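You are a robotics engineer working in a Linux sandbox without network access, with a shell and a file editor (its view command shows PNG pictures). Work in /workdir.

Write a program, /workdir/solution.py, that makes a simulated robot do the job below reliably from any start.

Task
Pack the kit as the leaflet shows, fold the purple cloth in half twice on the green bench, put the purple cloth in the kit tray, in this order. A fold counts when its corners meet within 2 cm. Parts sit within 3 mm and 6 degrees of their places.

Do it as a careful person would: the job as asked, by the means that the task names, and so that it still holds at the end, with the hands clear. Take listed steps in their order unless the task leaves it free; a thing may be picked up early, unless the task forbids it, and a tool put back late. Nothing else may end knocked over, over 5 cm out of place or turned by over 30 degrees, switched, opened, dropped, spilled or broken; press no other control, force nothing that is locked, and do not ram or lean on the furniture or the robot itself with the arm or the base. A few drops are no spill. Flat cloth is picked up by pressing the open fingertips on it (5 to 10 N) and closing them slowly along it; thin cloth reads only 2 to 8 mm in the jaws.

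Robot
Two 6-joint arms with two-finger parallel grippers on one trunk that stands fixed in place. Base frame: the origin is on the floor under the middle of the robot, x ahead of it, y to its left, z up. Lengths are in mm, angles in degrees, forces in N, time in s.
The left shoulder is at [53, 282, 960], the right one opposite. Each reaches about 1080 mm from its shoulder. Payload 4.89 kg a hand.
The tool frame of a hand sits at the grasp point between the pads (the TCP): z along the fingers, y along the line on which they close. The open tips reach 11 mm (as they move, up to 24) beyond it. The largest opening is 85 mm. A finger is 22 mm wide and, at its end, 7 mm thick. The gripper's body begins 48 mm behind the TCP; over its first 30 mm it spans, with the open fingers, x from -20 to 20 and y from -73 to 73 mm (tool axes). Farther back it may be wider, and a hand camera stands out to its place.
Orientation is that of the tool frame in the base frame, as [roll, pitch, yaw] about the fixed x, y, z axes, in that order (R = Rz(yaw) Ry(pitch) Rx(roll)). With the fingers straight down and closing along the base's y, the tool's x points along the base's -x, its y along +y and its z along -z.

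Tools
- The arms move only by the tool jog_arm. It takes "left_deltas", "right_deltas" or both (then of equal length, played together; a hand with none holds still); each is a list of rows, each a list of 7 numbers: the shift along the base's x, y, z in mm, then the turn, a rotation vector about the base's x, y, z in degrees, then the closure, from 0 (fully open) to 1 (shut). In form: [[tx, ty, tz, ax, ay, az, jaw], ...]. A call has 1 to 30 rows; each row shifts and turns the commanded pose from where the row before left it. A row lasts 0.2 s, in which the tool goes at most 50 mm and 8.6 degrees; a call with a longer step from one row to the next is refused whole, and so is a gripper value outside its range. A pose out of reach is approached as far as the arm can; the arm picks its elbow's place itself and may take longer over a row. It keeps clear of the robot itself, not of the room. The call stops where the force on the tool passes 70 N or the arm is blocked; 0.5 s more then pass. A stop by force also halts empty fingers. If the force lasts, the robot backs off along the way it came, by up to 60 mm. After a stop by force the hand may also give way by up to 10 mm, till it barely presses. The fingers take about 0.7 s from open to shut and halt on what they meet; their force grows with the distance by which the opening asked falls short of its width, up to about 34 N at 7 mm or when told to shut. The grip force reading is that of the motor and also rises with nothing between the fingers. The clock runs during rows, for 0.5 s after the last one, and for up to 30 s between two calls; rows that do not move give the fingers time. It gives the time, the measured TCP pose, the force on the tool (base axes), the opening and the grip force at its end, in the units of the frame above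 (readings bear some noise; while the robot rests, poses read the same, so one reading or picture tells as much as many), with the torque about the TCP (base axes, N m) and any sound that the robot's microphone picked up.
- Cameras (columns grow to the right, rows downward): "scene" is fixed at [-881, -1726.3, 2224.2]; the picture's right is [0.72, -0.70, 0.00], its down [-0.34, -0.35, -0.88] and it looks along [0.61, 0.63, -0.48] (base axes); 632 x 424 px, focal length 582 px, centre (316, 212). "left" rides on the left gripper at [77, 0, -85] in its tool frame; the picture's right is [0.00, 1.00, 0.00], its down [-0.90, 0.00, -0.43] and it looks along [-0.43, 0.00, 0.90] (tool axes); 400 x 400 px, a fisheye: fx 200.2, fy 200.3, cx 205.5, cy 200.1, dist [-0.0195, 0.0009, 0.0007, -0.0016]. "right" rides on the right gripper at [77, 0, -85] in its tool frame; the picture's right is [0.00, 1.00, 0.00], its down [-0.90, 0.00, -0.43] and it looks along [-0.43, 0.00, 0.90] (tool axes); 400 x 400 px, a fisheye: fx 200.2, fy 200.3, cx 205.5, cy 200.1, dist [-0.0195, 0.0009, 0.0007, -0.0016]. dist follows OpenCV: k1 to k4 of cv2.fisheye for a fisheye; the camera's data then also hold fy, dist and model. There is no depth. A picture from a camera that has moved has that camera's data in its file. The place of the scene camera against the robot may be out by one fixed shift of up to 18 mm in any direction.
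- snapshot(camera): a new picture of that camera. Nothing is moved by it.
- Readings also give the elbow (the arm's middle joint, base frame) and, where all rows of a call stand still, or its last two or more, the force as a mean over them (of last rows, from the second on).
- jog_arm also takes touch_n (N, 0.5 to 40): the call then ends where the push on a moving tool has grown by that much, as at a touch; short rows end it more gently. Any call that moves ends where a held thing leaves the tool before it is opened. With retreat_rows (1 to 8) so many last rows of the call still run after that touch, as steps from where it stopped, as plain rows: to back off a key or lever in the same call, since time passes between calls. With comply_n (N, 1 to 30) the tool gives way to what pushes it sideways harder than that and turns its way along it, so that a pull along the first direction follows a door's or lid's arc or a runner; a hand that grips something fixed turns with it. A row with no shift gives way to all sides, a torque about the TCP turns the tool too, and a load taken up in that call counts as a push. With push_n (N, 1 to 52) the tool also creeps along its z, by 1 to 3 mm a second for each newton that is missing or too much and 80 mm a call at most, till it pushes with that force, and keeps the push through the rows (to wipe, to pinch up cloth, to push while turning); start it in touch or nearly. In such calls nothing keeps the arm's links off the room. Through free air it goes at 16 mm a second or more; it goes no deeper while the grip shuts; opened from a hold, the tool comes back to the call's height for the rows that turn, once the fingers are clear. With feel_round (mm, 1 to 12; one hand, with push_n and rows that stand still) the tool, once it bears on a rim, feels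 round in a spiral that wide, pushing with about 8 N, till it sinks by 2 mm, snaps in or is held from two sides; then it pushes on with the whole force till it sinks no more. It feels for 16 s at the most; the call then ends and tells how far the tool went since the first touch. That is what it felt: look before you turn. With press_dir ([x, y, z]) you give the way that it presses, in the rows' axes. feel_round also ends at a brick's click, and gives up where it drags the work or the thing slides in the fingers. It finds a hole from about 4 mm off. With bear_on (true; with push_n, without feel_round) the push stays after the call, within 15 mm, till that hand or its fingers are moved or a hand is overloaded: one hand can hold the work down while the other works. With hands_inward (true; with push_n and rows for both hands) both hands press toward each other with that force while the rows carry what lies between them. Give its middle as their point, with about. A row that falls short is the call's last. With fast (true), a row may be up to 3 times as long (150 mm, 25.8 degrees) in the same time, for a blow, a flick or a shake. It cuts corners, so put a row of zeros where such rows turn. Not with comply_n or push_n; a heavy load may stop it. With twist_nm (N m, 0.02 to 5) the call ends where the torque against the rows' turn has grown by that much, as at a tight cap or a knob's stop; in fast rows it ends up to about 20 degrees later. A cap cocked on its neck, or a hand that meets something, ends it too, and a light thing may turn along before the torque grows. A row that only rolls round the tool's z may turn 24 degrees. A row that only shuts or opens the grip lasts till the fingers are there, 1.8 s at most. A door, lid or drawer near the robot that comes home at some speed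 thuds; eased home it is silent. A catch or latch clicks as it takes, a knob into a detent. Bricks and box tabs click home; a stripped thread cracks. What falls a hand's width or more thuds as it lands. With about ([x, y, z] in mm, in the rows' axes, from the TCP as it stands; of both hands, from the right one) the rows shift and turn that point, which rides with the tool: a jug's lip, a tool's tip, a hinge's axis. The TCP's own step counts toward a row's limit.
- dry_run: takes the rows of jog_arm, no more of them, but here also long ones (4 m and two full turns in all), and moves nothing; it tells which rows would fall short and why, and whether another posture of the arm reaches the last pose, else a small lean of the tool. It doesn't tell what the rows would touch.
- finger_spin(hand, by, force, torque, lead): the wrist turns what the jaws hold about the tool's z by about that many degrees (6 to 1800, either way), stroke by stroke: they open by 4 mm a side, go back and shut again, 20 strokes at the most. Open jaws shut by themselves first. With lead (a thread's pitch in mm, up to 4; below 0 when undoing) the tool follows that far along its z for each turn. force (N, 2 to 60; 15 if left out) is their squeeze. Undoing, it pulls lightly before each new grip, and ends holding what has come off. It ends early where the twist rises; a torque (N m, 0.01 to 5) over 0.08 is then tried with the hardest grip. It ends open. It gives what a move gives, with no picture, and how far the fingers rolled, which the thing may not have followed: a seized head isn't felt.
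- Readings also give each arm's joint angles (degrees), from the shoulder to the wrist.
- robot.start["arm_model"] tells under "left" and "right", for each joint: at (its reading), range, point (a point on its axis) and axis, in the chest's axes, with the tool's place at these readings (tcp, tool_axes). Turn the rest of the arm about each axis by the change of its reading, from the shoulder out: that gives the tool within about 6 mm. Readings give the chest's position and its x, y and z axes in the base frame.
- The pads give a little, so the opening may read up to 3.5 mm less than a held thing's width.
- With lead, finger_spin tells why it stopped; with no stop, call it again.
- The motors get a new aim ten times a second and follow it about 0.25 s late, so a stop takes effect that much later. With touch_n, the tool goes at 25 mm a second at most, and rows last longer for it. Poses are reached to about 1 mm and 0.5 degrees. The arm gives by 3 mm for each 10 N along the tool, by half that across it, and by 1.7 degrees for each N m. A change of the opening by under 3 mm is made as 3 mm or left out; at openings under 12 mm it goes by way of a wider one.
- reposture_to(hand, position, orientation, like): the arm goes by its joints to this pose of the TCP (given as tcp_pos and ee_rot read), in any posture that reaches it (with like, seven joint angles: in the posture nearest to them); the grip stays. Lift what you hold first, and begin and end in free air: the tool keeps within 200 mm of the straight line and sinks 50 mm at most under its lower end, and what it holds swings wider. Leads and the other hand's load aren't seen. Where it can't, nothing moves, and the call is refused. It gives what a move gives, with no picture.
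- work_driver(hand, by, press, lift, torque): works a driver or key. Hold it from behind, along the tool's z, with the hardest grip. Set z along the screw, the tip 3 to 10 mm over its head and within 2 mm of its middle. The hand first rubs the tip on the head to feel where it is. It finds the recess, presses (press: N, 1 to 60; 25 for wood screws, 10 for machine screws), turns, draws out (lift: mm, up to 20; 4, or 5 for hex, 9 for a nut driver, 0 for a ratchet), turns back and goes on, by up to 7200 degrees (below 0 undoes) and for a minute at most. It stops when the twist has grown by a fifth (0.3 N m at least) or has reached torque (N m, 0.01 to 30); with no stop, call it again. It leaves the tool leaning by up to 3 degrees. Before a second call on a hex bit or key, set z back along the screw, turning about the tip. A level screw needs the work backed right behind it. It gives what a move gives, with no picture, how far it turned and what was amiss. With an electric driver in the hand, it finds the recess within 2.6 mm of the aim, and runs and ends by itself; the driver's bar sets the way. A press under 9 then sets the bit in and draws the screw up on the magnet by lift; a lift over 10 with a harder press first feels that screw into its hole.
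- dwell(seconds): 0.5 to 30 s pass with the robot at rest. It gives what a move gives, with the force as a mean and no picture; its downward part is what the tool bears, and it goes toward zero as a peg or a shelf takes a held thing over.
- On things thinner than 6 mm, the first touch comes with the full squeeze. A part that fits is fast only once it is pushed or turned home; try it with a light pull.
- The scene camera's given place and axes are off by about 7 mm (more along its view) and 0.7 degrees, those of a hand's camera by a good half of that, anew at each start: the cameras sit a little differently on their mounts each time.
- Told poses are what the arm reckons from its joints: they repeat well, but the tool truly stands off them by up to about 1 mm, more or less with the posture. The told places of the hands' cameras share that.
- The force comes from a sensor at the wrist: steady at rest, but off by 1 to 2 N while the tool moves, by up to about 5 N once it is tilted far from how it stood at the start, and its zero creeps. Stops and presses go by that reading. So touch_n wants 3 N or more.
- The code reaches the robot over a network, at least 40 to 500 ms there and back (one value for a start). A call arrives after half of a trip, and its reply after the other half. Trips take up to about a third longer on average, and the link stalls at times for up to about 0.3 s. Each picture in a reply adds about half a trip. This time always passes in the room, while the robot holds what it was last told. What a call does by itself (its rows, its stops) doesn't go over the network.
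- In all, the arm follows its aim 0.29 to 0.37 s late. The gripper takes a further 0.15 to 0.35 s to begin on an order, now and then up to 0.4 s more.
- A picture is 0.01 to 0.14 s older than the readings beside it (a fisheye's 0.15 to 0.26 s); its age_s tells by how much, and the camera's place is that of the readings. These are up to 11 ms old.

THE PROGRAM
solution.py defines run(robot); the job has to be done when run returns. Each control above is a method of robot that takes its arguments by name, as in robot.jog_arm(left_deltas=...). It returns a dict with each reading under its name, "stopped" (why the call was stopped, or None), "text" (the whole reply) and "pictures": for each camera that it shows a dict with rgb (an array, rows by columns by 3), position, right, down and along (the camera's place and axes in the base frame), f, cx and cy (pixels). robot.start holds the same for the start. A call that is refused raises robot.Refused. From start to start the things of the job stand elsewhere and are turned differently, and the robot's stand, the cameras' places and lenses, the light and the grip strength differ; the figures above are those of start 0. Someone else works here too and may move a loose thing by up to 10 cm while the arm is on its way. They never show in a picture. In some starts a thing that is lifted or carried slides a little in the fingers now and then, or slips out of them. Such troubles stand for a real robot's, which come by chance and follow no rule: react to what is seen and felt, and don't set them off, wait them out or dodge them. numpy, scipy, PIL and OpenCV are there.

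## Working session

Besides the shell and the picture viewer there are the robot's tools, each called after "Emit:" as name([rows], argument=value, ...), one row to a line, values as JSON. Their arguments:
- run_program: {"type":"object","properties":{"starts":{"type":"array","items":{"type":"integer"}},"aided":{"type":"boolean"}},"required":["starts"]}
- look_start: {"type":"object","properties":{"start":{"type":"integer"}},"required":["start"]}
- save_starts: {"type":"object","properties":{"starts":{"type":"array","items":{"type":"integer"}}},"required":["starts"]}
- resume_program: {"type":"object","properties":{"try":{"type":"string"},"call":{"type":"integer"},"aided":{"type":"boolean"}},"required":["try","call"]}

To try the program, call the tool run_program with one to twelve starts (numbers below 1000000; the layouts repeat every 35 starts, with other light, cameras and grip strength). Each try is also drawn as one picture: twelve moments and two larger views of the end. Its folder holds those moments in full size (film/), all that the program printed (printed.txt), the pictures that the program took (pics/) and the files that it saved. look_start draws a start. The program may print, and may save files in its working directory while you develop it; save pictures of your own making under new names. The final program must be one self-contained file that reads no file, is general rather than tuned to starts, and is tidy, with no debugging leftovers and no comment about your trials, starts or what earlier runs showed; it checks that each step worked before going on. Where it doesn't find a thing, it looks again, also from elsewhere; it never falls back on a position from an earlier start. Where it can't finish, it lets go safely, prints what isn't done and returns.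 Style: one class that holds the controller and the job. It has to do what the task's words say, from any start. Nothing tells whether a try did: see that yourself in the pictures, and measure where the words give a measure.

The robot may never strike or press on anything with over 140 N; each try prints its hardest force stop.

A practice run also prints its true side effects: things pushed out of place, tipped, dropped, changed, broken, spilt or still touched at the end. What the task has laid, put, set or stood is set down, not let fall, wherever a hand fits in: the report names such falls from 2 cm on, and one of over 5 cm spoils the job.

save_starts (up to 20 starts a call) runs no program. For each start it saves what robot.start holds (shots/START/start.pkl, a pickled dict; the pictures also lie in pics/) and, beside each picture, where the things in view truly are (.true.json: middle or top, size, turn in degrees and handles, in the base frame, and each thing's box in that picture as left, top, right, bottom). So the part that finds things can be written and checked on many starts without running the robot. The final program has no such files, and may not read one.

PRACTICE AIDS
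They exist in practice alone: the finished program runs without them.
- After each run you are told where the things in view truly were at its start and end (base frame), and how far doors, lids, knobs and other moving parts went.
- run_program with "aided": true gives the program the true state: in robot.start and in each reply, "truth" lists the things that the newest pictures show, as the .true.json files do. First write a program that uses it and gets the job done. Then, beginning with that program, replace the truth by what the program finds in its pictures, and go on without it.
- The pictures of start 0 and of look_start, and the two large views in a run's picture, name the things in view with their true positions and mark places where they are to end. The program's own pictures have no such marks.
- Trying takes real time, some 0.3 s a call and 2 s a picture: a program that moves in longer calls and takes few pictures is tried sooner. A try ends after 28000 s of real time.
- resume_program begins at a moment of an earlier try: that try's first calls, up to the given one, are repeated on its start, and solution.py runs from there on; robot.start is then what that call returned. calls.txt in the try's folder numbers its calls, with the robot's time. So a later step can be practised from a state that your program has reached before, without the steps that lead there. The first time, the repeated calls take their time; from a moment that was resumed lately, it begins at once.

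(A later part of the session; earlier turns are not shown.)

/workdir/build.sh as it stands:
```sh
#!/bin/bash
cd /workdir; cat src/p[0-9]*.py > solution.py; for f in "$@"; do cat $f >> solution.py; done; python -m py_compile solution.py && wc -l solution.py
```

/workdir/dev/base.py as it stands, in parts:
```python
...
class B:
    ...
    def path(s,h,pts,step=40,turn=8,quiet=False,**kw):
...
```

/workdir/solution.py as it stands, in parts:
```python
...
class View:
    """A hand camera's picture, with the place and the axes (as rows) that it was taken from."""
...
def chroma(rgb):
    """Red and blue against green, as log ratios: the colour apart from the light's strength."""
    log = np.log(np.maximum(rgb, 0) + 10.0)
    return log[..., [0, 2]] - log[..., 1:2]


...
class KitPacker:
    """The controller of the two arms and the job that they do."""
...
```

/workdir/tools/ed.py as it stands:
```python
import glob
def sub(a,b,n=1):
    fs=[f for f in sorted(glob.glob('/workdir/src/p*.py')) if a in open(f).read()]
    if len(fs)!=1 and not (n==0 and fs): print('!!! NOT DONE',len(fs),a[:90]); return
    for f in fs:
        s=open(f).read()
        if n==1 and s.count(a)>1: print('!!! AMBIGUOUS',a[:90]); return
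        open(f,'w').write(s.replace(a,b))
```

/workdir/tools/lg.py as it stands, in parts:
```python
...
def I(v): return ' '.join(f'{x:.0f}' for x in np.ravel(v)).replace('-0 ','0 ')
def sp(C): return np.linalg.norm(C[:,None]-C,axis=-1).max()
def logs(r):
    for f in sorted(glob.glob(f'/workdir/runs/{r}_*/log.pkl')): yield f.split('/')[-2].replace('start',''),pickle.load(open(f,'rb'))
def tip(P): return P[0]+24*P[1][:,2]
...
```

```bash
cd /workdir; cat > tmp/e8.py <<'E'
from ed import sub
sub('''        """The picture with the camera's place corrected by the mount's measured error."""
''','''        """The picture without the camera's colour cast, and its place corrected by the mount's measured error."""
        rgb = np.asarray(picture["rgb"], np.float32)
        if hand not in self.gains:
            self.gains[hand] = self.white_balance(rgb)
''')
sub('''        return View(np.asarray(picture["rgb"], np.float32), origin, axes, picture)
''','''        return View(rgb * self.gains[hand], origin, axes, picture)

    @staticmethod
    def white_balance(rgb):
        """The gains for red, green and blue that give the bench, the greenest part of a picture, its true tint."""
        patches = cv2.resize(rgb, (50, 50), interpolation=cv2.INTER_AREA).reshape(-1, 3)
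        tints = chroma(patches[patches[:, 1] > 40])
        red, blue = BENCH_TINT - np.median(tints[np.argsort(tints.sum(1))[:len(tints) // 8]], 0)
        return np.exp(np.float32([red, 0, blue]))
''')
sub('''        self.busy = "right"
''','''        self.gains = {}
        self.busy = "right"
''')
sub('''EDGE_BAND = 10.5 ''','''BENCH_TINT = np.array([-0.24, -0.13])       # see chroma
EDGE_BAND = 10.5 ''')
sub('''            green = chroma(image).sum(-1) < -0.2
            green &= chroma(image)[..., 0] < -0.12
''','''            green = np.linalg.norm(chroma(image) - BENCH_TINT, axis=-1) < 0.13
''')
E
PYTHONPATH=tools python tmp/e8.py; ./build.sh; cat > tmp/w14.py <<'E'
import sys; sys.path[:0]=['/workdir/tools','/workdir']
from lg import *
import solution as S
np.set_printoptions(precision=1,suppress=True,linewidth=200)
R=[]
for r in ['061','067','069','072','073']:
    for n,L in logs(r):
        if 'f3' not in L or 'laid' not in L: continue
        def xy(k):
            g=L[k]; C=g['C']; M=C-C.mean(0); D=C[:,:2].mean(0)-g['t']['centre'][:2]; D/=np.linalg.norm(D); T=np.array([-D[1],D[0]])
            d,t=M[:,:2]@D,M[:,:2]@T; P=np.c_[d-t,d+t]/2**.5
            return P[[0,3]].mean(0)-P[[1,2]].mean(0),P[0]-P[3],P[1]-P[2]
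        k=S.KitPacker.__new__(S.KitPacker); k.tray_middle,k.tray_axes=L['laid']['tray']
        g=L['laid']; C=L['f1']['C']; fl=L['flap']['C']; far=L['up']['C'][1:3,:2].mean(0)
        R.append([tip(g['R'])[2]-740,g['E'],*(tip(g['L'])[:2]-far),*(L['took']['C'][[0,3]].mean(0)-tip(L['took']['L'])),*xy('f2')[0],*xy('pinched')[0],*xy('f3')[0],*xy('f2')[1],*xy('f3')[1],*xy('f3')[2],sp(L['f3']['C'])])
        print(n,'low',I(R[-1][0]),'tip',I(R[-1][2:4]),'took',I(R[-1][4:7]),'| tb f2',I(xy('f2')[0]),'pin',I(xy('pinched')[0]),'f3',I(xy('f3')[0]),'| 03',I(xy('f2')[1]),'>',I(xy('f3')[1]),'| 12',I(xy('f2')[2]),'>',I(xy('f3')[2]),'=',I(sp(L['f3']['C'])))
R=np.array(R); print(R.mean(0),R.std(0),sep='\n')
for name,m in (('low46',R[:,0]>40),('low21',R[:,0]<40)): print(name,m.sum(),R[m].mean(0),R[m].std(0),sep='\n')
E
python tmp/w14.py
```

```text
1540 solution.py
061_10 low 20 tip -16 -32 took -27 24 -16 | tb f2 1 11 pin 4 12 f3 -3 11 | 03 0 2 > -10 6 | 12 10 4 > 11 7 = 18
061_3 low 20 tip -17 -31 took -20 19 -12 | tb f2 1 -2 pin 5 -1 f3 1 -2 | 03 0 -1 > -10 3 | 12 8 3 > 6 4 = 10
061_39 low 21 tip -18 -31 took -19 17 -16 | tb f2 4 -2 pin 9 -3 f3 3 -3 | 03 -1 2 > -9 7 | 12 9 4 > 11 5 = 13
061_47 low 45 tip -15 -32 took -21 19 -15 | tb f2 5 -2 pin 7 1 f3 2 1 | 03 1 -2 > -2 1 | 12 8 2 > 9 4 = 10
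061_5 low 20 tip -17 -33 took -19 17 -16 | tb f2 5 -5 pin 8 -3 f3 0 -3 | 03 2 -1 > -5 4 | 12 7 3 > 7 4 = 8
061_53 low 22 tip -17 -31 took -21 20 -15 | tb f2 5 -1 pin 6 0 f3 0 2 | 03 1 1 > -8 3 | 12 8 3 > 9 2 = 10
061_71 low 45 tip -16 -30 took -20 19 -13 | tb f2 2 -1 pin 3 0 f3 -5 -4 | 03 0 -2 > 2 -1 | 12 8 4 > 11 4 = 13
067_1 low 46 tip -18 -31 took -21 20 -14 | tb f2 -1 2 pin 2 3 f3 -4 1 | 03 3 -1 > 3 2 | 12 8 3 > 11 2 = 12
067_19 low 45 tip -16 -32 took -22 21 -11 | tb f2 -3 4 pin 1 4 f3 -3 -1 | 03 3 -1 > 6 -0 | 12 7 2 > 11 2 = 12
067_31 low 32 tip -15 -30 took -22 20 -14 | tb f2 1 -1 pin 2 3 f3 -3 0 | 03 3 -0 > 6 4 | 12 8 2 > 11 3 = 13
067_55 low 21 tip -16 -33 took -23 21 -17 | tb f2 7 4 pin 8 6 f3 2 4 | 03 -3 6 > -7 7 | 12 9 2 > 9 4 = 12
067_79 low 21 tip -17 -31 took -23 21 -14 | tb f2 -2 2 pin 0 4 f3 -5 -1 | 03 2 1 > -4 2 | 12 7 2 > 9 3 = 12
067_8 low 21 tip -16 -29 took -20 17 -17 | tb f2 -1 2 pin -1 2 f3 -8 -0 | 03 -3 12 > -1 13 | 12 10 5 > 15 10 = 19
067_80 low 21 tip -18 -32 took -23 22 -14 | tb f2 -1 1 pin 2 2 f3 -2 -1 | 03 1 0 > -5 2 | 12 9 4 > 11 4 = 12
067_81 low 21 tip -16 -31 took -21 20 -14 | tb f2 2 2 pin 1 5 f3 -6 6 | 03 2 -0 > 2 3 | 12 8 2 > 11 3 = 13
067_82 low 44 tip -16 -31 took -20 20 -13 | tb f2 5 -0 pin 9 -0 f3 4 1 | 03 -1 -2 > -6 3 | 12 7 2 > 8 4 = 11
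067_83 low 22 tip -17 -29 took -21 19 -12 | tb f2 1 1 pin 3 1 f3 -3 -1 | 03 0 -1 > -8 2 | 12 8 1 > 8 4 = 11
067_84 low 21 tip -15 -30 took -24 22 -13 | tb f2 -4 11 pin -4 12 f3 -8 12 | 03 3 -1 > 6 1 | 12 10 4 > 13 3 = 21
067_85 low 20 tip -17 -30 took -21 19 -14 | tb f2 0 2 pin 3 2 f3 -2 -1 | 03 1 -1 > -6 1 | 12 6 3 > 8 4 = 9
069_1 low 46 tip -19 -30 took -21 19 -16 | tb f2 1 2 pin 3 3 f3 -4 3 | 03 6 -0 > 8 3 | 12 6 3 > 9 4 = 14
069_19 low 46 tip -18 -30 took -21 20 -14 | tb f2 -1 3 pin 0 5 f3 -7 2 | 03 6 -2 > 6 -1 | 12 6 2 > 8 3 = 14
069_79 low 21 tip -17 -32 took -22 20 -15 | tb f2 0 1 pin 1 3 f3 -9 2 | 03 4 2 > 7 6 | 12 6 1 > 9 3 = 17
069_8 low 22 tip -17 -30 took -23 21 -15 | tb f2 -2 6 pin 1 6 f3 -5 3 | 03 3 1 > -4 2 | 12 8 3 > 8 6 = 11
069_80 low 21 tip -18 -32 took -22 20 -16 | tb f2 0 2 pin 5 2 f3 -2 1 | 03 2 2 > -8 5 | 12 9 2 > 8 5 = 10
069_81 low 21 tip -17 -30 took -21 19 -18 | tb f2 1 5 pin 1 7 f3 -5 7 | 03 7 -0 > 4 4 | 12 6 2 > 8 3 = 11
069_82 low 45 tip -17 -30 took -22 21 -13 | tb f2 -4 6 pin 0 8 f3 -5 -0 | 03 6 -0 > 6 4 | 12 5 -0 > 8 2 = 13
069_83 low 21 tip -19 -30 took -21 19 -16 | tb f2 -4 7 pin -2 8 f3 -8 3 | 03 6 1 > 10 2 | 12 6 -0 > 9 2 = 17
069_84 low 21 tip -17 -31 took -23 20 -19 | tb f2 6 1 pin 8 1 f3 3 2 | 03 2 2 > -3 8 | 12 6 3 > 6 5 = 10
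069_85 low 21 tip -18 -31 took -20 19 -15 | tb f2 1 -1 pin 2 1 f3 -4 -1 | 03 5 -3 > -1 2 | 12 5 1 > 8 3 = 9
072_88 low 20 tip -16 -32 took -21 19 -14 | tb f2 3 -3 pin 4 -2 f3 -2 -1 | 03 -2 1 > -9 3 | 12 9 3 > 10 4 = 11
072_91 low 21 tip -17 -32 took -20 18 -13 | tb f2 -1 -2 pin 1 -1 f3 -5 -1 | 03 -5 2 > -14 4 | 12 9 1 > 10 4 = 17
072_92 low 21 tip -15 -31 took -22 21 -14 | tb f2 2 1 pin 6 2 f3 0 1 | 03 0 1 > -7 5 | 12 9 3 > 10 5 = 11
072_93 low 21 tip -16 -32 took -22 19 -16 | tb f2 0 -0 pin 0 4 f3 -8 -0 | 03 2 -1 > 2 3 | 12 8 2 > 11 1 = 15
072_94 low 21 tip -18 -33 took -22 20 -13 | tb f2 2 -2 pin 1 1 f3 -6 -0 | 03 -8 5 > -18 11 | 12 9 -1 > 12 -1 = 21
072_95 low 21 tip -19 -33 took -22 21 -13 | tb f2 0 -1 pin 3 1 f3 -3 -2 | 03 3 0 > -3 3 | 12 7 2 > 8 2 = 9
072_96 low 20 tip -16 -33 took -23 21 -16 | tb f2 0 3 pin 4 7 f3 -3 4 | 03 1 1 > 6 2 | 12 10 0 > 12 0 = 13
072_97 low 45 tip -16 -31 took -20 17 -22 | tb f2 6 3 pin 5 4 f3 -3 5 | 03 1 3 > 3 6 | 12 10 4 > 14 8 = 16
072_98 low 21 tip -16 -31 took -21 19 -15 | tb f2 4 -3 pin 7 -2 f3 1 -3 | 03 -1 2 > -9 2 | 12 7 2 > 7 3 = 9
072_99 low 21 tip -17 -32 took -21 20 -14 | tb f2 4 -1 pin 7 -1 f3 1 1 | 03 -3 1 > -10 4 | 12 8 3 > 8 4 = 10
073_106 low 44 tip -15 -35 took -20 19 -11 | tb f2 -1 -4 pin 4 -2 f3 -4 -8 | 03 2 -1 > 5 -0 | 12 8 3 > 13 3 = 16
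073_117 low 45 tip -13 -35 took -23 22 -14 | tb f2 2 2 pin 4 3 f3 -2 -1 | 03 4 -3 > 7 -1 | 12 7 3 > 11 3 = 12
073_12 low 45 tip -14 -35 took -21 21 -14 | tb f2 2 -0 pin 5 1 f3 -2 -0 | 03 2 -1 > 4 2 | 12 7 3 > 10 3 = 11
073_31 low 21 tip -15 -33 took -22 19 -19 | tb f2 0 2 pin 6 4 f3 1 5 | 03 6 4 > 7 9 | 12 7 2 > 10 4 = 15
073_36 low 46 tip -13 -35 took -22 21 -13 | tb f2 8 -4 pin 11 -1 f3 6 0 | 03 -2 -0 > -8 3 | 12 7 4 > 8 3 = 13
073_82 low 46 tip -15 -32 took -21 20 -15 | tb f2 1 -5 pin 8 1 f3 4 2 | 03 1 -0 > 5 6 | 12 8 1 > 8 1 = 12
073_86 low 21 tip -13 -33 took -21 19 -16 | tb f2 8 -3 pin 13 -3 f3 7 -1 | 03 1 4 > -5 4 | 12 9 3 > 9 2 = 14
073_87 low 21 tip -14 -34 took -22 21 -12 | tb f2 4 -2 pin 7 -3 f3 0 -3 | 03 0 -1 > -9 4 | 12 9 0 > 10 2 = 10
[ 28.4 614.6 -16.4 -31.6 -21.5  19.8 -14.7   1.4   0.8   3.9   2.3  -2.3   0.9   1.3   0.6  -1.7   3.6   9.6   3.5  12.8]
[11.1 24.9  1.5  1.6  1.4  1.4  2.1  2.9  3.5  3.5  3.6  3.7  3.6  3.   2.6  6.8  2.8  2.   1.8  3.1]
low46
14
[ 45.2 631.9 -15.9 -32.1 -21.1  19.8 -14.1   1.5   0.5   4.5   2.2  -1.8   0.1   2.3  -0.9   2.9   2.   10.    3.3  12.8]
[ 0.6 20.2  1.7  2.   0.8  1.1  2.5  3.3  3.1  3.3  2.6  3.7  2.9  2.4  1.4  4.6  2.3  1.9  1.6  1.7]
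low21
33
[ 21.3 607.3 -16.6 -31.4 -21.6  19.8 -15.    1.4   1.    3.7   2.3  -2.4   1.2   0.9   1.3  -3.7   4.3   9.4   3.5  12.8]
[ 2.  23.   1.3  1.3  1.5  1.5  1.8  2.8  3.6  3.5  3.9  3.7  3.8  3.2  2.7  6.6  2.8  2.   1.8  3.5]
```

```bash
cd /workdir; ls; cat clean.sh build.sh; wc -l src/p*.py; diff -r src keep/src_074
```

```text
__pycache__
build.sh
clean.sh
dev
keep
mk.sh
pics
runs
shots
solution.py
src
start0
tmp
tools
#!/bin/bash
cd /workdir; cat src/p[0-9]*.py | grep -v -E '^\s*self\.(note|probe)\(|^\s*self\.dbg = ' > solution.py; python -m py_compile solution.py && wc -l solution.py; grep -n -E 'self\.v\[|dbg|probe|note\(' solution.py
#!/bin/bash
cd /workdir; cat src/p[0-9]*.py > solution.py; for f in "$@"; do cat $f >> solution.py; done; python -m py_compile solution.py && wc -l solution.py
  154 src/p0_head.py
   96 src/p1_move.py
  170 src/p2_see.py
  124 src/p3_plan.py
  276 src/p4_survey.py
  199 src/p5_kit.py
  108 src/p6_cloth_see.py
  385 src/p7_cloth.py
   28 src/p9_run.py
 1540 total
diff -r src/p0_head.py keep/src_074/p0_head.py
24d23
< BENCH_TINT = np.array([-0.24, -0.13])       # see chroma
diff -r src/p1_move.py keep/src_074/p1_move.py
9d8
<         self.gains = {}
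diff -r src/p2_see.py keep/src_074/p2_see.py
4,7c4
<         """The picture without the camera's colour cast, and its place corrected by the mount's measured error."""
<         rgb = np.asarray(picture["rgb"], np.float32)
<         if hand not in self.gains:
<             self.gains[hand] = self.white_balance(rgb)
---
>         """The picture with the camera's place corrected by the mount's measured error."""
10,18c7
<         return View(rgb * self.gains[hand], origin, axes, picture)
< 
<     @staticmethod
<     def white_balance(rgb):
<         """The gains for red, green and blue that give the bench, the greenest part of a picture, its true tint."""
<         patches = cv2.resize(rgb, (50, 50), interpolation=cv2.INTER_AREA).reshape(-1, 3)
<         tints = chroma(patches[patches[:, 1] > 40])
<         red, blue = BENCH_TINT - np.median(tints[np.argsort(tints.sum(1))[:len(tints) // 8]], 0)
<         return np.exp(np.float32([red, 0, blue]))
---
>         return View(np.asarray(picture["rgb"], np.float32), origin, axes, picture)
diff -r src/p6_cloth_see.py keep/src_074/p6_cloth_see.py
76c76,77
<             green = np.linalg.norm(chroma(image) - BENCH_TINT, axis=-1) < 0.13
---
>             green = chroma(image).sum(-1) < -0.2
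>             green &= chroma(image)[..., 0] < -0.12
```

```bash
cd /workdir; ./clean.sh; awk 'length>120' solution.py | wc -l; cat solution.py | sed -n 1,560p
```

```text
1520 solution.py
0
"""Packs the sewing kit as its leaflet shows, folds the cloth twice and lays it in the tray."""
import re
from dataclasses import dataclass
from functools import cache
from itertools import combinations, product

import cv2
import numpy as np
from scipy import ndimage
from scipy.optimize import least_squares, linear_sum_assignment
from scipy.spatial.transform import Rotation

HANDS = ("left", "right")
UP = np.array([0.0, 0.0, 1.0])
SIDE = {"left": 1, "right": -1}
SHOULDER = {hand: np.array([60.0, 420.0 * SIDE[hand], 960.0]) for hand in HANDS}
ROLL = {"left": 0, "right": 180}            # the right hand works with its camera on top
CAMERA = np.array([77.0, 0.0, -85.0])       # a hand's camera in its tool frame
FINGER_TIP = 24.0                           # how far shut fingers reach beyond the TCP

# Sizes of the things, in mm. In the tray's frame u runs along the rack, to the right as the
# leaflet draws it, and v from the cloth's compartment toward the rack.
BENCH = 740.0
BENCH_TINT = np.array([-0.24, -0.13])       # see chroma
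EDGE_BAND = 10.5        # the bare wood in front of the bench's green top
TRAY_HALF = np.array([112.0, 145.0])
TRAY_RIM, RACK_TOP, PEG_TOP, TRAY_FLOOR = BENCH + 38, BENCH + 24, BENCH + 58, BENCH + 5
HOLE_RADIUS = 11.75
SLOTS_U = 42.0 * np.arange(-2, 3)
COMPARTMENT_V, COMPARTMENT_HALF, DIVIDER_V = -59.0, np.array([106.0, 80.0]), 24.0
KINDS = {               # bite: how far below its top a part is held
    "spool": dict(radius=17.0, height=52.0, row_v=111.5, bite=8.0, seat=RACK_TOP),
    "tube": dict(radius=12.0, height=56.0, row_v=50.0, bite=5.0, seat=TRAY_FLOOR),
}
CLOTH, CLOTH_TOP = 262.0, BENCH + 1     # a side of the open cloth, and the level of its face
LEAFLET_LEAN = 28.0
DRAWING_LEVEL = BENCH + 56      # the middle of the leaflet's drawing of the kit from above

# Ways of looking and of handling.
LEAFLET_SEARCH = 980.0  # how far ahead the search for the leaflet begins
CARRY = BENCH + 86      # the level of a carried part's foot: over everything on the bench
PAD_SPOTS = ((0, 7), (0, 13), (4, 17))      # where on a pad to take a part: across it, along it
JAW_PLAY = 3.0          # between each open finger and a part
LYING_WAY = 230.0       # where the top of a lying part points for the right hand to stand it up most easily
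LYING_MATCH = 0.15      # the least match that counts as a lying part
SURVEY = (              # places for the right camera over the loose parts, each with the hand's bearing
    ((760, -190, 1060), 25), ((790, -290, 1010), 80), ((720, -90, 1010), 40), ((870, -190, 1010), 35),
    ((660, -260, 1010), 25), ((780, -420, 1010), 60), ((840, -300, 990), 25), ((840, -90, 990), 60),
    ((680, -150, 990), 90))
OVERHANG = 65.0         # how far the once folded cloth hangs over the bench's edge to be taken
CORNER_OUT = 28.0       # how far the twice folded cloth's loose corners stick out there, and which way
CORNER_WAY = 150.0
CORNER_GRASP = -50.0    # the bearing of the left hand's fingers as they take those corners
DOWNWARD = [0, 0, -1]


class Failure(Exception):
    """A step could not be done."""


@dataclass
class View:
    """A hand camera's picture, with the place and the axes (as rows) that it was taken from."""
    rgb: np.ndarray
    origin: np.ndarray
    axes: np.ndarray
    lens: dict


@dataclass(eq=False)
class Part:
    """A spool or a tube: where it stands, on which level, and the slot that it belongs in."""
    kind: str
    colour: np.ndarray
    xy: np.ndarray
    foot: float = BENCH
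    slot: int = -1
    seated: bool = False

    @property
    def radius(self):
        return KINDS[self.kind]["radius"]

    @property
    def height(self):
        return KINDS[self.kind]["height"]

    @property
    def top(self):
        return self.foot + self.height

    @property
    def opening(self):
        return 2 * (self.radius + JAW_PLAY)


def unit(v):
    return np.asarray(v, float) / np.linalg.norm(v)


def at(xy, z):
    """Points of the plan, raised to the height z."""
    xy = np.asarray(xy, float)[..., :2]
    return np.concatenate([xy, np.broadcast_to(z, xy.shape[:-1])[..., None]], -1)


def heading(degrees):
    a = np.radians(degrees)
    return np.stack([np.cos(a), np.sin(a)], -1)


def bearing(v):
    return float(np.degrees(np.arctan2(v[1], v[0])))


def turn(axis, degrees):
    return Rotation.from_rotvec(np.asarray(axis, float) * degrees, degrees=True).as_matrix()


def attitude(toward, lean, roll=0):
    """Tool axes for fingers that lean toward a bearing.

    With no roll they close across that bearing, and the camera is below the leaning hand.
    """
    return turn(UP, toward) @ turn([0, -1, 0], lean) @ turn(UP, roll) @ np.diag([-1.0, 1.0, -1.0])


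def plan_grid(middle, half):
    """A square of points around a middle, a millimetre apart."""
    span = np.arange(-half, half + 1.0)
    return np.stack(np.meshgrid(span, span, indexing="ij"), -1) + middle[:2]


def disc(radius):
    return cv2.getStructuringElement(cv2.MORPH_ELLIPSE, (2 * radius + 1, 2 * radius + 1))


def chroma(rgb):
    """Red and blue against green, as log ratios: the colour apart from the light's strength."""
    log = np.log(np.maximum(rgb, 0) + 10.0)
    return log[..., [0, 2]] - log[..., 1:2]


def warmth(rgb):
    return chroma(rgb) @ np.float32([1, -1])


def yellowness(rgb):
    return np.minimum(rgb[..., 0], rgb[..., 1]) - rgb[..., 2]


PARKED = {"left": ([600, 520, 1030], attitude(0, 0)), "right": ([640, -330, 1000], attitude(50, 20, 180))}


class KitPacker:
    """The controller of the two arms and the job that they do."""

    def __init__(self, robot):
        self.robot = robot
        self.reading = robot.start
        self.gap = {hand: 85.0 for hand in HANDS}
        self.mount = {hand: np.zeros(6) for hand in HANDS}
        self.gains = {}
        self.busy = "right"
        self.parts, self.bench_spots = [], []
        self.leaflet_foot = LEAFLET_SEARCH
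        self.view = self.tray_middle = self.tray_axes = self.edge = self.square = None

    # ------------------------------------------------------------------ moving

    def pose(self, hand):
        axes = Rotation.from_euler("xyz", self.reading[hand + "_ee_rot"], degrees=True).as_matrix()
        return np.array(self.reading[hand + "_tcp_pos"], float), axes

    def play(self, *legs, step=45.0, twist=8.0, **options):
        """Moves through the legs and tells whether the hands got to the end of them.

        A leg maps hands to (position, axes, gap), where None keeps what is; under "rows" it may
        name the least number of rows that it lasts.
        """
        hands = [hand for hand in HANDS if any(hand in leg for leg in legs)]
        now = {hand: (*self.pose(hand), self.gap[hand]) for hand in hands}
        rows, owners = {hand: [] for hand in hands}, []
        for number, leg in enumerate(legs):
            count, changes = leg.get("rows", 1), {}
            for hand in hands:
                old = now[hand]
                new = now[hand] = [o if n is None else n for o, n in zip(old, leg.get(hand, old))]
                shift = np.asarray(new[0], float) - old[0]
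                swing = Rotation.from_matrix(new[1] @ old[1].T).as_rotvec(degrees=True)
                count = int(np.ceil(max(count, np.linalg.norm(shift) / step, np.linalg.norm(swing) / twist)))
                changes[hand] = np.r_[shift, swing], old[2], new[2]
            owners += [number] * count
            for hand, (change, old_gap, new_gap) in changes.items():
                for gap in np.linspace(old_gap, new_gap, count + 1)[1:]:
                    rows[hand].append([*(change / count).tolist(), float(np.clip(1 - gap / 85, 0, 1))])
        for first in range(0, len(owners), 30):
            deltas = {hand + "_deltas": rows[hand][first:first + 30] for hand in hands}
            self.reading = self.robot.jog_arm(**deltas, **options)
            stop = self.reading["stopped"] or ""
            row = re.search(r"row (\d+)", stop)
            last = min(first + (int(row[1]) if row else 30), len(owners)) - 1
            for hand in hands:
                self.gap[hand] = 85 * (1 - rows[hand][last][6])
            if "left the tool" in stop:         # also told when fingers only leave the cloth that they touched
                rest = legs[owners[last]:]
                return self.play({**dict.fromkeys(hands, (None, None, None)), **rest[0]}, *rest[1:],
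                                 step=step, twist=twist, **options)
            if stop or any("out of reach" in key for key in self.reading):
                return False
        return True

    def go(self, hand, position=None, axes=None, gap=None, rows=1, **options):
        return self.play({hand: (position, axes, gap), "rows": rows}, **options)

    def settle(self, hand, position, axes):
        """Takes out what is left of a move's error."""
        for _ in range(3):
            here, turned = self.pose(hand)
            if (np.linalg.norm(here - position) < 0.3
                    and Rotation.from_matrix(turned @ axes.T).magnitude() < np.radians(0.2)):
                break
            self.go(hand, position, axes, rows=2)

    def look(self, hand):
        self.reading = self.robot.dwell(seconds=0.5)        # a picture lags, so come to rest first
        self.view = self.as_view(hand, self.robot.snapshot(camera=hand)["pictures"][hand])
        return self.view

    def look_from(self, hand, place, axes):
        """Brings the hand's camera to a place, or as near to it as the arm gets, and looks."""
        self.go(hand, np.asarray(place, float) - axes @ CAMERA, axes)
        return self.look(hand)

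    @staticmethod
    def wrist_at(hand, position, axes):
        """The forearm's end and the wrist's next joint, both from the shoulder, and the wrist's roll at a pose."""
        wrist = position - 241.8 * axes[:, 2] - SHOULDER[hand]
        aside = np.degrees(np.arcsin(min(133.7 / np.hypot(*wrist[:2]), 1)))
        forward = at(heading(bearing(wrist) + SIDE[hand] * aside), 0)
        link = unit(np.cross(axes[:, 2], np.cross(UP, forward)))
        joint = wrist - 100 * link
        roll = np.degrees(np.arctan2(axes[:, 1] @ link, -axes[:, 0] @ link))
        return at((joint @ forward) * forward, joint[2]), joint, roll

    def in_reach(self, hand, position, axes):
        """Whether the arm gets to the pose without being stretched out or wound up at the wrist."""
        forearm, _, roll = self.wrist_at(hand, position, axes)
        return bool(np.linalg.norm(forearm) < 803 and -120 < roll < 170)

    # ------------------------------------------------------------------ seeing

    def as_view(self, hand, picture):
        """The picture without the camera's colour cast, and its place corrected by the mount's measured error."""
        rgb = np.asarray(picture["rgb"], np.float32)
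        if hand not in self.gains:
            self.gains[hand] = self.white_balance(rgb)
        axes = np.array([picture[k] for k in ("right", "down", "along")], float)
        origin, axes = self.remount(np.array(picture["position"], float), axes, self.mount[hand])
        return View(rgb * self.gains[hand], origin, axes, picture)

    @staticmethod
    def white_balance(rgb):
        """The gains for red, green and blue that give the bench, the greenest part of a picture, its true tint."""
        patches = cv2.resize(rgb, (50, 50), interpolation=cv2.INTER_AREA).reshape(-1, 3)
        tints = chroma(patches[patches[:, 1] > 40])
        red, blue = BENCH_TINT - np.median(tints[np.argsort(tints.sum(1))[:len(tints) // 8]], 0)
        return np.exp(np.float32([red, 0, blue]))

    @staticmethod
    def remount(origin, axes, error):
        return origin + error[:3] @ axes, turn(error[3:], 1) @ axes

    @staticmethod
    def sample(view, points):
        """The colours in which a two-dimensional array of points in the room appears."""
        q = (points - view.origin) @ view.axes.T
        off_axis = np.hypot(q[..., 0], q[..., 1]) + 1e-9
        angle = np.arctan2(off_axis, q[..., 2])
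        lens = view.lens
        spread = angle * np.polyval([*lens["dist"][::-1], 1.0], angle ** 2) / off_axis
        cols = (lens["cx"] + lens["f"] * spread * q[..., 0]).astype(np.float32)
        rows = (lens["cy"] + lens["fy"] * spread * q[..., 1]).astype(np.float32)
        return cv2.remap(view.rgb, cols, rows, cv2.INTER_CUBIC)

    def plan_view(self, view, z, middle, half):
        """The picture laid out on the level z, and the x and y of each of its pixels."""
        grid = plan_grid(middle, half)
        return self.sample(view, at(grid, z)), grid

    @staticmethod
    def ring_mean(image, inner, outer):
        span = np.arange(-int(outer) - 1, int(outer) + 2)
        r = np.hypot(span[:, None], span)
        kernel = np.clip(np.minimum(r - inner, outer - r) + 0.5, 0, 1).astype(np.float32)
        return cv2.filter2D(image, -1, kernel / kernel.sum())

    @staticmethod
    def peaks(score, least, grid, most=14):
        found = np.argwhere((score == ndimage.maximum_filter(score, 21)) & (score > least))
        found = found[np.argsort(-score[tuple(found.T)])][:most]
        return [grid[tuple(k)] for k in found]

    def ring_colour(self, view, xy, z, radii):
        points = xy + np.asarray(radii, float)[:, None, None] * heading(np.arange(0, 360, 15))
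        return np.median(self.sample(view, at(points, z)).reshape(-1, 3), 0)

    def fit_circle(self, view, kind, xy, z):
        """The middle of a hole or of a part's top near xy, from its edges; None if there is none."""
        xy = np.array(xy[:2], float)
        start = xy.copy()
        offsets = np.arange(-6, 6.01, 0.25)
        edges = {"hole": [(HOLE_RADIUS, 1)], "tube": [(11.8, 1)], "spool": [(8.9, -1), (14.0, 1)]}[kind]
        faint = {"hole": 0.1, "tube": 2.0, "spool": 0.4}[kind]
        for window in (4.0, 2.5, 1.5, 1.2):
            spokes = heading(np.arange(0, 360, 7.5))
            if kind == "tube":      # toward the camera the cap's side hides the edge of its top
                away = (xy - view.origin[:2]) / (view.origin[2] - z)
                spokes = spokes[spokes @ away > -0.03]
                own = self.ring_colour(view, xy, z, [2, 4, 6])
            misses, strengths = [], []
            for radius, sign in edges:
                rgb = self.sample(view, at(xy + spokes[:, None] * (radius + offsets)[:, None], z))
                if kind == "tube":
                    level = np.linalg.norm(rgb - own, axis=-1)
                    level += 60 * np.linalg.norm(chroma(rgb) - chroma(own), axis=-1)
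                else:
                    level = yellowness(rgb) if kind == "spool" else np.sqrt(np.maximum(rgb.sum(-1), 1))
                slope = np.maximum(sign * ndimage.gaussian_filter1d(level, 1.5, order=1), 0)
                weight = (slope * np.exp(-0.5 * (offsets / window) ** 2)) ** 4 + 1e-12
                misses.append(weight @ offsets / weight.sum(1))
                strengths.append(weight.max(1) ** 0.25)
            misses, strengths = np.concatenate(misses), np.concatenate(strengths)
            terms = np.c_[np.tile(spokes, (len(edges), 1)), np.repeat(np.eye(len(edges)), len(spokes), 0)]
            clear = np.minimum(strengths / min(np.median(strengths), 3 * faint), 1)
            weight = clear
            for _ in range(6):
                normal = terms.T @ (terms * weight[:, None]) + np.diag([0.1, 0.1] + [4.0] * len(edges))
                fit = np.linalg.solve(normal, terms.T @ (weight * misses))
                left = misses - terms @ fit
                weight = clear / (1 + (left / 0.4) ** 2)
            xy += fit[:2]
        on_circle = np.mean((np.abs(left) < 0.7) & (clear > 0.3))
        if (on_circle < 0.65 or np.abs(fit[2:]).max() > 1.3 or np.median(strengths) < faint
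                or np.linalg.norm(xy - start) > 9):
            return None
        return xy

    def find_holes(self, view, middle, half):
        image, grid = self.plan_view(view, RACK_TOP, middle, half)
        light = np.log(np.maximum(image.mean(-1), 0) + 10)
        around = self.ring_mean(light, 13.5, 16.5)
        uneven = np.sqrt(np.maximum(self.ring_mean(light ** 2, 13.5, 16.5) - around ** 2, 0))
        score = around - self.ring_mean(light, -1, 10) - 1.5 * uneven
        fits = [self.fit_circle(view, "hole", xy, RACK_TOP) for xy in self.peaks(score, 0.25, grid)]
        return [xy for xy in fits if xy is not None]

    def find_tops(self, view, kind, foot, middle, half):
        """The parts of one kind that stand upright on the level foot, as (xy, colour)."""
        z = foot + KINDS[kind]["height"]
        image, grid = self.plan_view(view, z, middle, half)
        if kind == "spool":
            span = np.arange(-16, 17)
            r = np.hypot(span[:, None], span)
            rings = np.exp(-0.5 * ((r - 7.3) / 1.8) ** 2) + 0.7 * np.exp(-0.5 * ((r - 15.2) / 1.5) ** 2)
            rings = np.where(r < 16.5, rings - rings[r < 16.5].mean(), 0).astype(np.float32)
            yellow = yellowness(image)
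            spread = self.ring_mean(yellow ** 2, -1, 16.5) - self.ring_mean(yellow, -1, 16.5) ** 2
            score = cv2.filter2D(yellow, -1, rings / np.sqrt((rings ** 2).sum() * (r < 16.5).sum()))
            guesses = self.peaks(score / np.sqrt(np.maximum(spread, 0) + 9), 0.35, grid)
        else:
            tint = chroma(image)
            inside = self.ring_mean(tint, -1, 9.5)
            uneven = np.sqrt(np.maximum(self.ring_mean(tint ** 2, -1, 9.5) - inside ** 2, 0).sum(-1))
            contrast = np.linalg.norm(inside - self.ring_mean(tint, 13, 17), axis=-1)
            guesses = self.peaks(contrast - 1.5 * uneven, 0.12, grid, 24)
        tops = []
        for guess in guesses:
            xy = self.fit_circle(view, kind, guess, z)
            if xy is None or any(np.linalg.norm(xy - other) < 15 for other, _ in tops):
                continue
            colour = self.top_colour(view, kind, xy, z)
            if colour is not None:
                tops.append((xy, colour))
        return tops

    def top_colour(self, view, kind, xy, z):
        """The tint of a part's top and, for a spool, its lightness against its own yellow ring."""
        if kind == "tube":
            rgb = self.ring_colour(view, xy, z, [2, 5, 8])
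            return np.r_[chroma(rgb), 0.0] if np.linalg.norm(chroma(rgb)) > 0.45 else None
        rgb = self.ring_colour(view, xy, z, [11, 12])
        ring = self.ring_colour(view, xy, z, [7, 8])
        return np.r_[chroma(rgb), np.log((rgb.mean() + 10) / (ring.mean() + 10))]

    def find_lying(self, view, part, foot, half):
        """The best match to a part on its side below the camera: how good it is, the part's middle
        and the bearing of its top end, which on a tube has the stronger colour."""
        margin, own = 70, part.colour[:2]
        image, grid = self.plan_view(view, foot + part.radius, view.origin, half + margin)
        tint = cv2.blur(chroma(image), (5, 5))
        strength = np.clip((tint @ own + 0.1) / (own @ own + 0.1), 0.3, 1.3)        # shade and gloss pale a colour
        stray = np.linalg.norm(tint - strength[..., None] * own, axis=-1)
        tops = 2 * np.argwhere(((stray < 0.3) & (strength > 0.5))[margin:-margin:2, margin:-margin:2]) + margin
        alongs = np.r_[np.linspace(0, 12 - part.height, 4), 12 - part.height, 0]
        inner = np.array([(along, side * (part.radius - 5)) for along in alongs for side in (-1, 1)])
        outer = inner + np.array([(0, -8), (0, 8)] * 4 + [(-10, 0)] * 2 + [(10, 0)] * 2)
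        best = (-np.inf, None, None)
        for way in range(0, 360, 4) if len(tops) else ():
            axes = heading(np.array([way, way + 90]))
            inside, outside = (tuple(np.rint(tops[:, None] + spots @ axes).astype(int).T) for spots in (inner, outer))
            cap, body = strength[inside][:2].mean(0), strength[inside][2:8]
            edges = np.sqrt(np.minimum(np.linalg.norm(tint[inside] - tint[outside], axis=-1), 0.5)).mean(0) ** 2
            match = (edges - 0.6 * stray[inside].mean(0) - 0.4 * body.std(0)
                     + 0.3 * np.minimum(cap - body.mean(0), 0.3) * (part.kind == "tube"))
            if match.max() > best[0]:
                best = (match.max(), grid[tuple(tops[match.argmax()])] - (part.height / 2 - 6) * axes[0], way)
        return best

    # ------------------------------------------------------------------ planning grasps

    def on_tray(self, u, v):
        return self.tray_middle + np.stack(np.broadcast_arrays(u, v), -1) @ self.tray_axes

    def slot_place(self, kind, slot):
        return self.on_tray(SLOTS_U[slot], KINDS[kind]["row_v"])

    def level_at(self, xy):
        """The level on which a thing would stand at these points: the bench, the tray's floor or its rack."""
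        uv = (xy - self.tray_middle) @ self.tray_axes.T
        in_hole = np.hypot(np.abs(uv[..., :1] - SLOTS_U).min(-1), uv[..., 1] - KINDS["tube"]["row_v"]) < 5
        sunk = in_hole | (uv[..., 1] < DIVIDER_V)
        return np.select([(np.abs(uv) > TRAY_HALF).any(-1), sunk], [BENCH, TRAY_FLOOR], RACK_TOP)

    @staticmethod
    @cache
    def hand_shape(gap):
        """Points on the outside of a hand, in its tool frame."""
        half = gap / 2
        blocks = [  # half width, inner and outer side, from and to along the fingers
            (11, half, half + 7, -15, 22), (14, half + 5, half + 22, -30, -18), (18, half, half + 30, -48, -32),
            (20, 0, max(half + 30, 62), -78, -48), (42, 0, 45, -160, -80), (60, 0, 60, -290, -170)]
        points = [[x, side * y, z] for width, inner, outer, back, front in blocks for side in (-1, 1)
                  for x in (-width, 0, width) for y in (inner, outer) for z in np.linspace(back, front, 5)]
        return np.array(points + [CAMERA + 22 * side * d for d in np.eye(3) for side in (-1, 1)])

    def wrist_shape(self, hand, position, axes):
        """Points on the underside of an arm's wrist, in the room, when its hand is at a pose."""
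        forearm, joint, _ = self.wrist_at(hand, position, axes)
        around = 62 * heading(np.arange(-50, 51, 25)) @ [-UP, unit(at(forearm, 0))]
        return SHOULDER[hand] + (np.linspace(1.3 * forearm - 0.3 * joint, joint, 7)[:, None] + around).reshape(-1, 3)

    def arm_shape(self, hand, position, axes, gap):
        """Points on the outside of a hand and its wrist, in the room."""
        return np.vstack([position + self.hand_shape(gap) @ axes.T, self.wrist_shape(hand, position, axes)])

    def clearance(self, points, part=None, xy=None):
        """The room between points of an arm and everything but the part, which is to stand at xy."""
        posts = [(*other.xy, other.radius, other.top) for other in self.parts
                 if part is None or (other.kind, other.slot) != (part.kind, part.slot)]
        posts += [(*peg, 5, PEG_TOP) for peg in self.slot_place("spool", np.arange(5))
                  if xy is None or np.linalg.norm(peg - xy) > 10]
        posts = np.array(posts)[:, None]
        low = points[points[:, 2] < CARRY + 10]
        by_posts = np.maximum(np.linalg.norm(low[:, :2] - posts[..., :2], axis=-1) - posts[..., 2],
                              low[:, 2] - posts[..., 3])
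        uv = (low[:, :2] - self.tray_middle) @ self.tray_axes.T
        outside = (np.abs(uv) - TRAY_HALF).max(1)
        inside = np.minimum(-outside - 6, np.abs(uv[:, 1] - DIVIDER_V) - 3)
        by_walls = np.maximum(np.maximum(outside, inside), low[:, 2] - TRAY_RIM)
        leaflet = self.leaflet_foot - 8 + (points[:, 2] - BENCH) * np.tan(np.radians(LEAFLET_LEAN))
        return float(min(by_posts.min(initial=99), by_walls.min(initial=99), (leaflet - points[:, 0]).min()))

    def best_approach(self, hand, part, xy, top, lean, grip):
        """The most room that a hand can have with the part's top at a place, and its axes for that."""
        flipped = hand == "right"
        best = (-np.inf, None)
        for toward in range(10, 131, 5) if flipped else range(-120, 31, 5):
            axes = attitude(toward, lean, ROLL[hand])
            tcp = at(xy, top) - axes @ grip
            if self.in_reach(hand, tcp, axes) and self.in_reach(hand, tcp + 80 * UP, axes):
                room = self.clearance(self.arm_shape(hand, tcp, axes, part.opening), part, xy)
                room = min(room, 6) + 0.05 * min(room, 20) - 0.004 * abs(abs(toward) - 65)
                if room > best[0]:
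                    best = (room, axes)
        return best

    def plan_transfer(self, hand, part, xy, foot):
        """How to take the part and stand it at xy: the tool's axes at either end, which have one
        lean so that the part stays upright, and the place of the part's top in the tool frame."""
        best = (1.0, None)
        flipped = hand == "right"
        for lean in range(15, 51, 5) if flipped else (5, 15, 25):
            up = attitude(0, lean, ROLL[hand])[2]
            for rank, (across, along) in enumerate(PAD_SPOTS):
                grip = np.array([across if flipped else -across, 0, along]) + KINDS[part.kind]["bite"] * up
                room_to, put = self.best_approach(hand, part, xy, foot + part.height, lean, grip)
                if room_to > best[0]:
                    room_from, take = self.best_approach(hand, part, part.xy, part.top, lean, grip)
                    worth = min(room_from, room_to) - 0.03 * abs(lean - 35) - 0.7 * rank
                    if worth > best[0]:
                        best = (worth, (take, put, grip))
        return best[1]

    def plan_righting(self, part, way):
        """How the right hand takes a part that lies with its top toward a bearing, by its sides or by its
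        ends, and sets it down on a free spot: upright, or else lying so that it can be stood up from there.

        Gives the hand's poses at both ends, its opening, the spot and whether the part will stand; or None.
        """
        axis, middle = at(heading(way), 0), at(part.xy, part.foot + part.radius)
        body = np.array([end * part.height / 2 * axis + side * part.radius * np.cross(UP, axis)
                         for end, side in product((-1, 0, 1), (-1, 1))])

        def room(tcp, axes, opening, *load):
            if not (self.in_reach("right", tcp, axes) and self.in_reach("right", tcp + 110 * UP, axes)):
                return -np.inf
            points = np.vstack([self.arm_shape("right", tcp, axes, opening), *load])
            floor = (points[:, 2] - self.level_at(points[:, :2])).min()
            return min(self.clearance(points, part), 5 * floor + 5, 8)

        takes = []
        for by_sides, lean, roll, shift, play in product((True, False), (0, 20, -20, 32, -32, 45, 55), (0, 180),
                                                         (6, -6, 14), (10, 6)):
            toward, opening = (way + 180, 2 * part.radius + play) if by_sides else (way + 90, part.height + play)
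            axes = attitude(toward, lean, roll)
            tcp = self.lowest_tip_at(at(part.xy + shift * heading(toward), part.foot + 2), axes)[0]
            takes.append((room(tcp, axes, opening) + 0.6 * (play - 10), tcp, axes, opening, by_sides and lean > 30))
        takes.sort(key=lambda take: -take[0])
        spots = sorted(self.bench_spots + [self.on_tray(0, COMPARTMENT_V)], key=lambda spot: -self.clearance(
            at([spot, spot + 60 * heading(LYING_WAY)], BENCH), part))
        upended = turn(np.cross(axis, UP), 90)
        for upright, least in ((True, 4), (False, 4), (True, 0), (False, -5)):
            swings = [turn(UP, yaw) @ upended for yaw in range(0, 360, 20)] if upright else [turn(UP, LYING_WAY - way)]
            for (room_from, tcp, axes, opening, can_upend), swing, spot in product(takes, swings, spots):
                if room_from > least and (can_upend or not upright):
                    there = at(spot, self.level_at(spot) + (part.height / 2 if upright else part.radius))
                    put = there + swing @ (tcp - middle), swing @ axes
                    if room(*put, opening, there + UP + 1.2 * body @ swing.T * [1, 1, 0.8]) > 4:
                        return (tcp, axes), put, opening, spot, upright
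        return None

    # ------------------------------------------------------------------ the tray, the parts, the leaflet

    def find_row(self, view):
        """The rack's five holes, or the tubes in them, in a row; None if not all of them show."""
        middle = view.origin[:2] + view.axes[2, :2] * 100
        points = self.find_holes(view, middle, 340)
        if any(part.seated and part.kind == "tube" for part in self.parts):
            points += [xy for xy, _ in self.find_tops(view, "tube", TRAY_FLOOR, middle, 340)]
        for first, last in combinations(points, 2):
            if abs(np.linalg.norm(last - first) / np.ptp(SLOTS_U) - 1) < 0.1:
                row = np.linspace(first, last, 5)
                misses = np.linalg.norm(row[:, None] - np.array(points), axis=-1)
                if misses.min(1).max() < 4:
                    return np.array(points)[misses.argmin(1)]
        return None

    def compartment_side(self, view, row):
        """The side of the row on which the tray goes on for the longer way: 1 left, -1 right, 0 unclear."""
```

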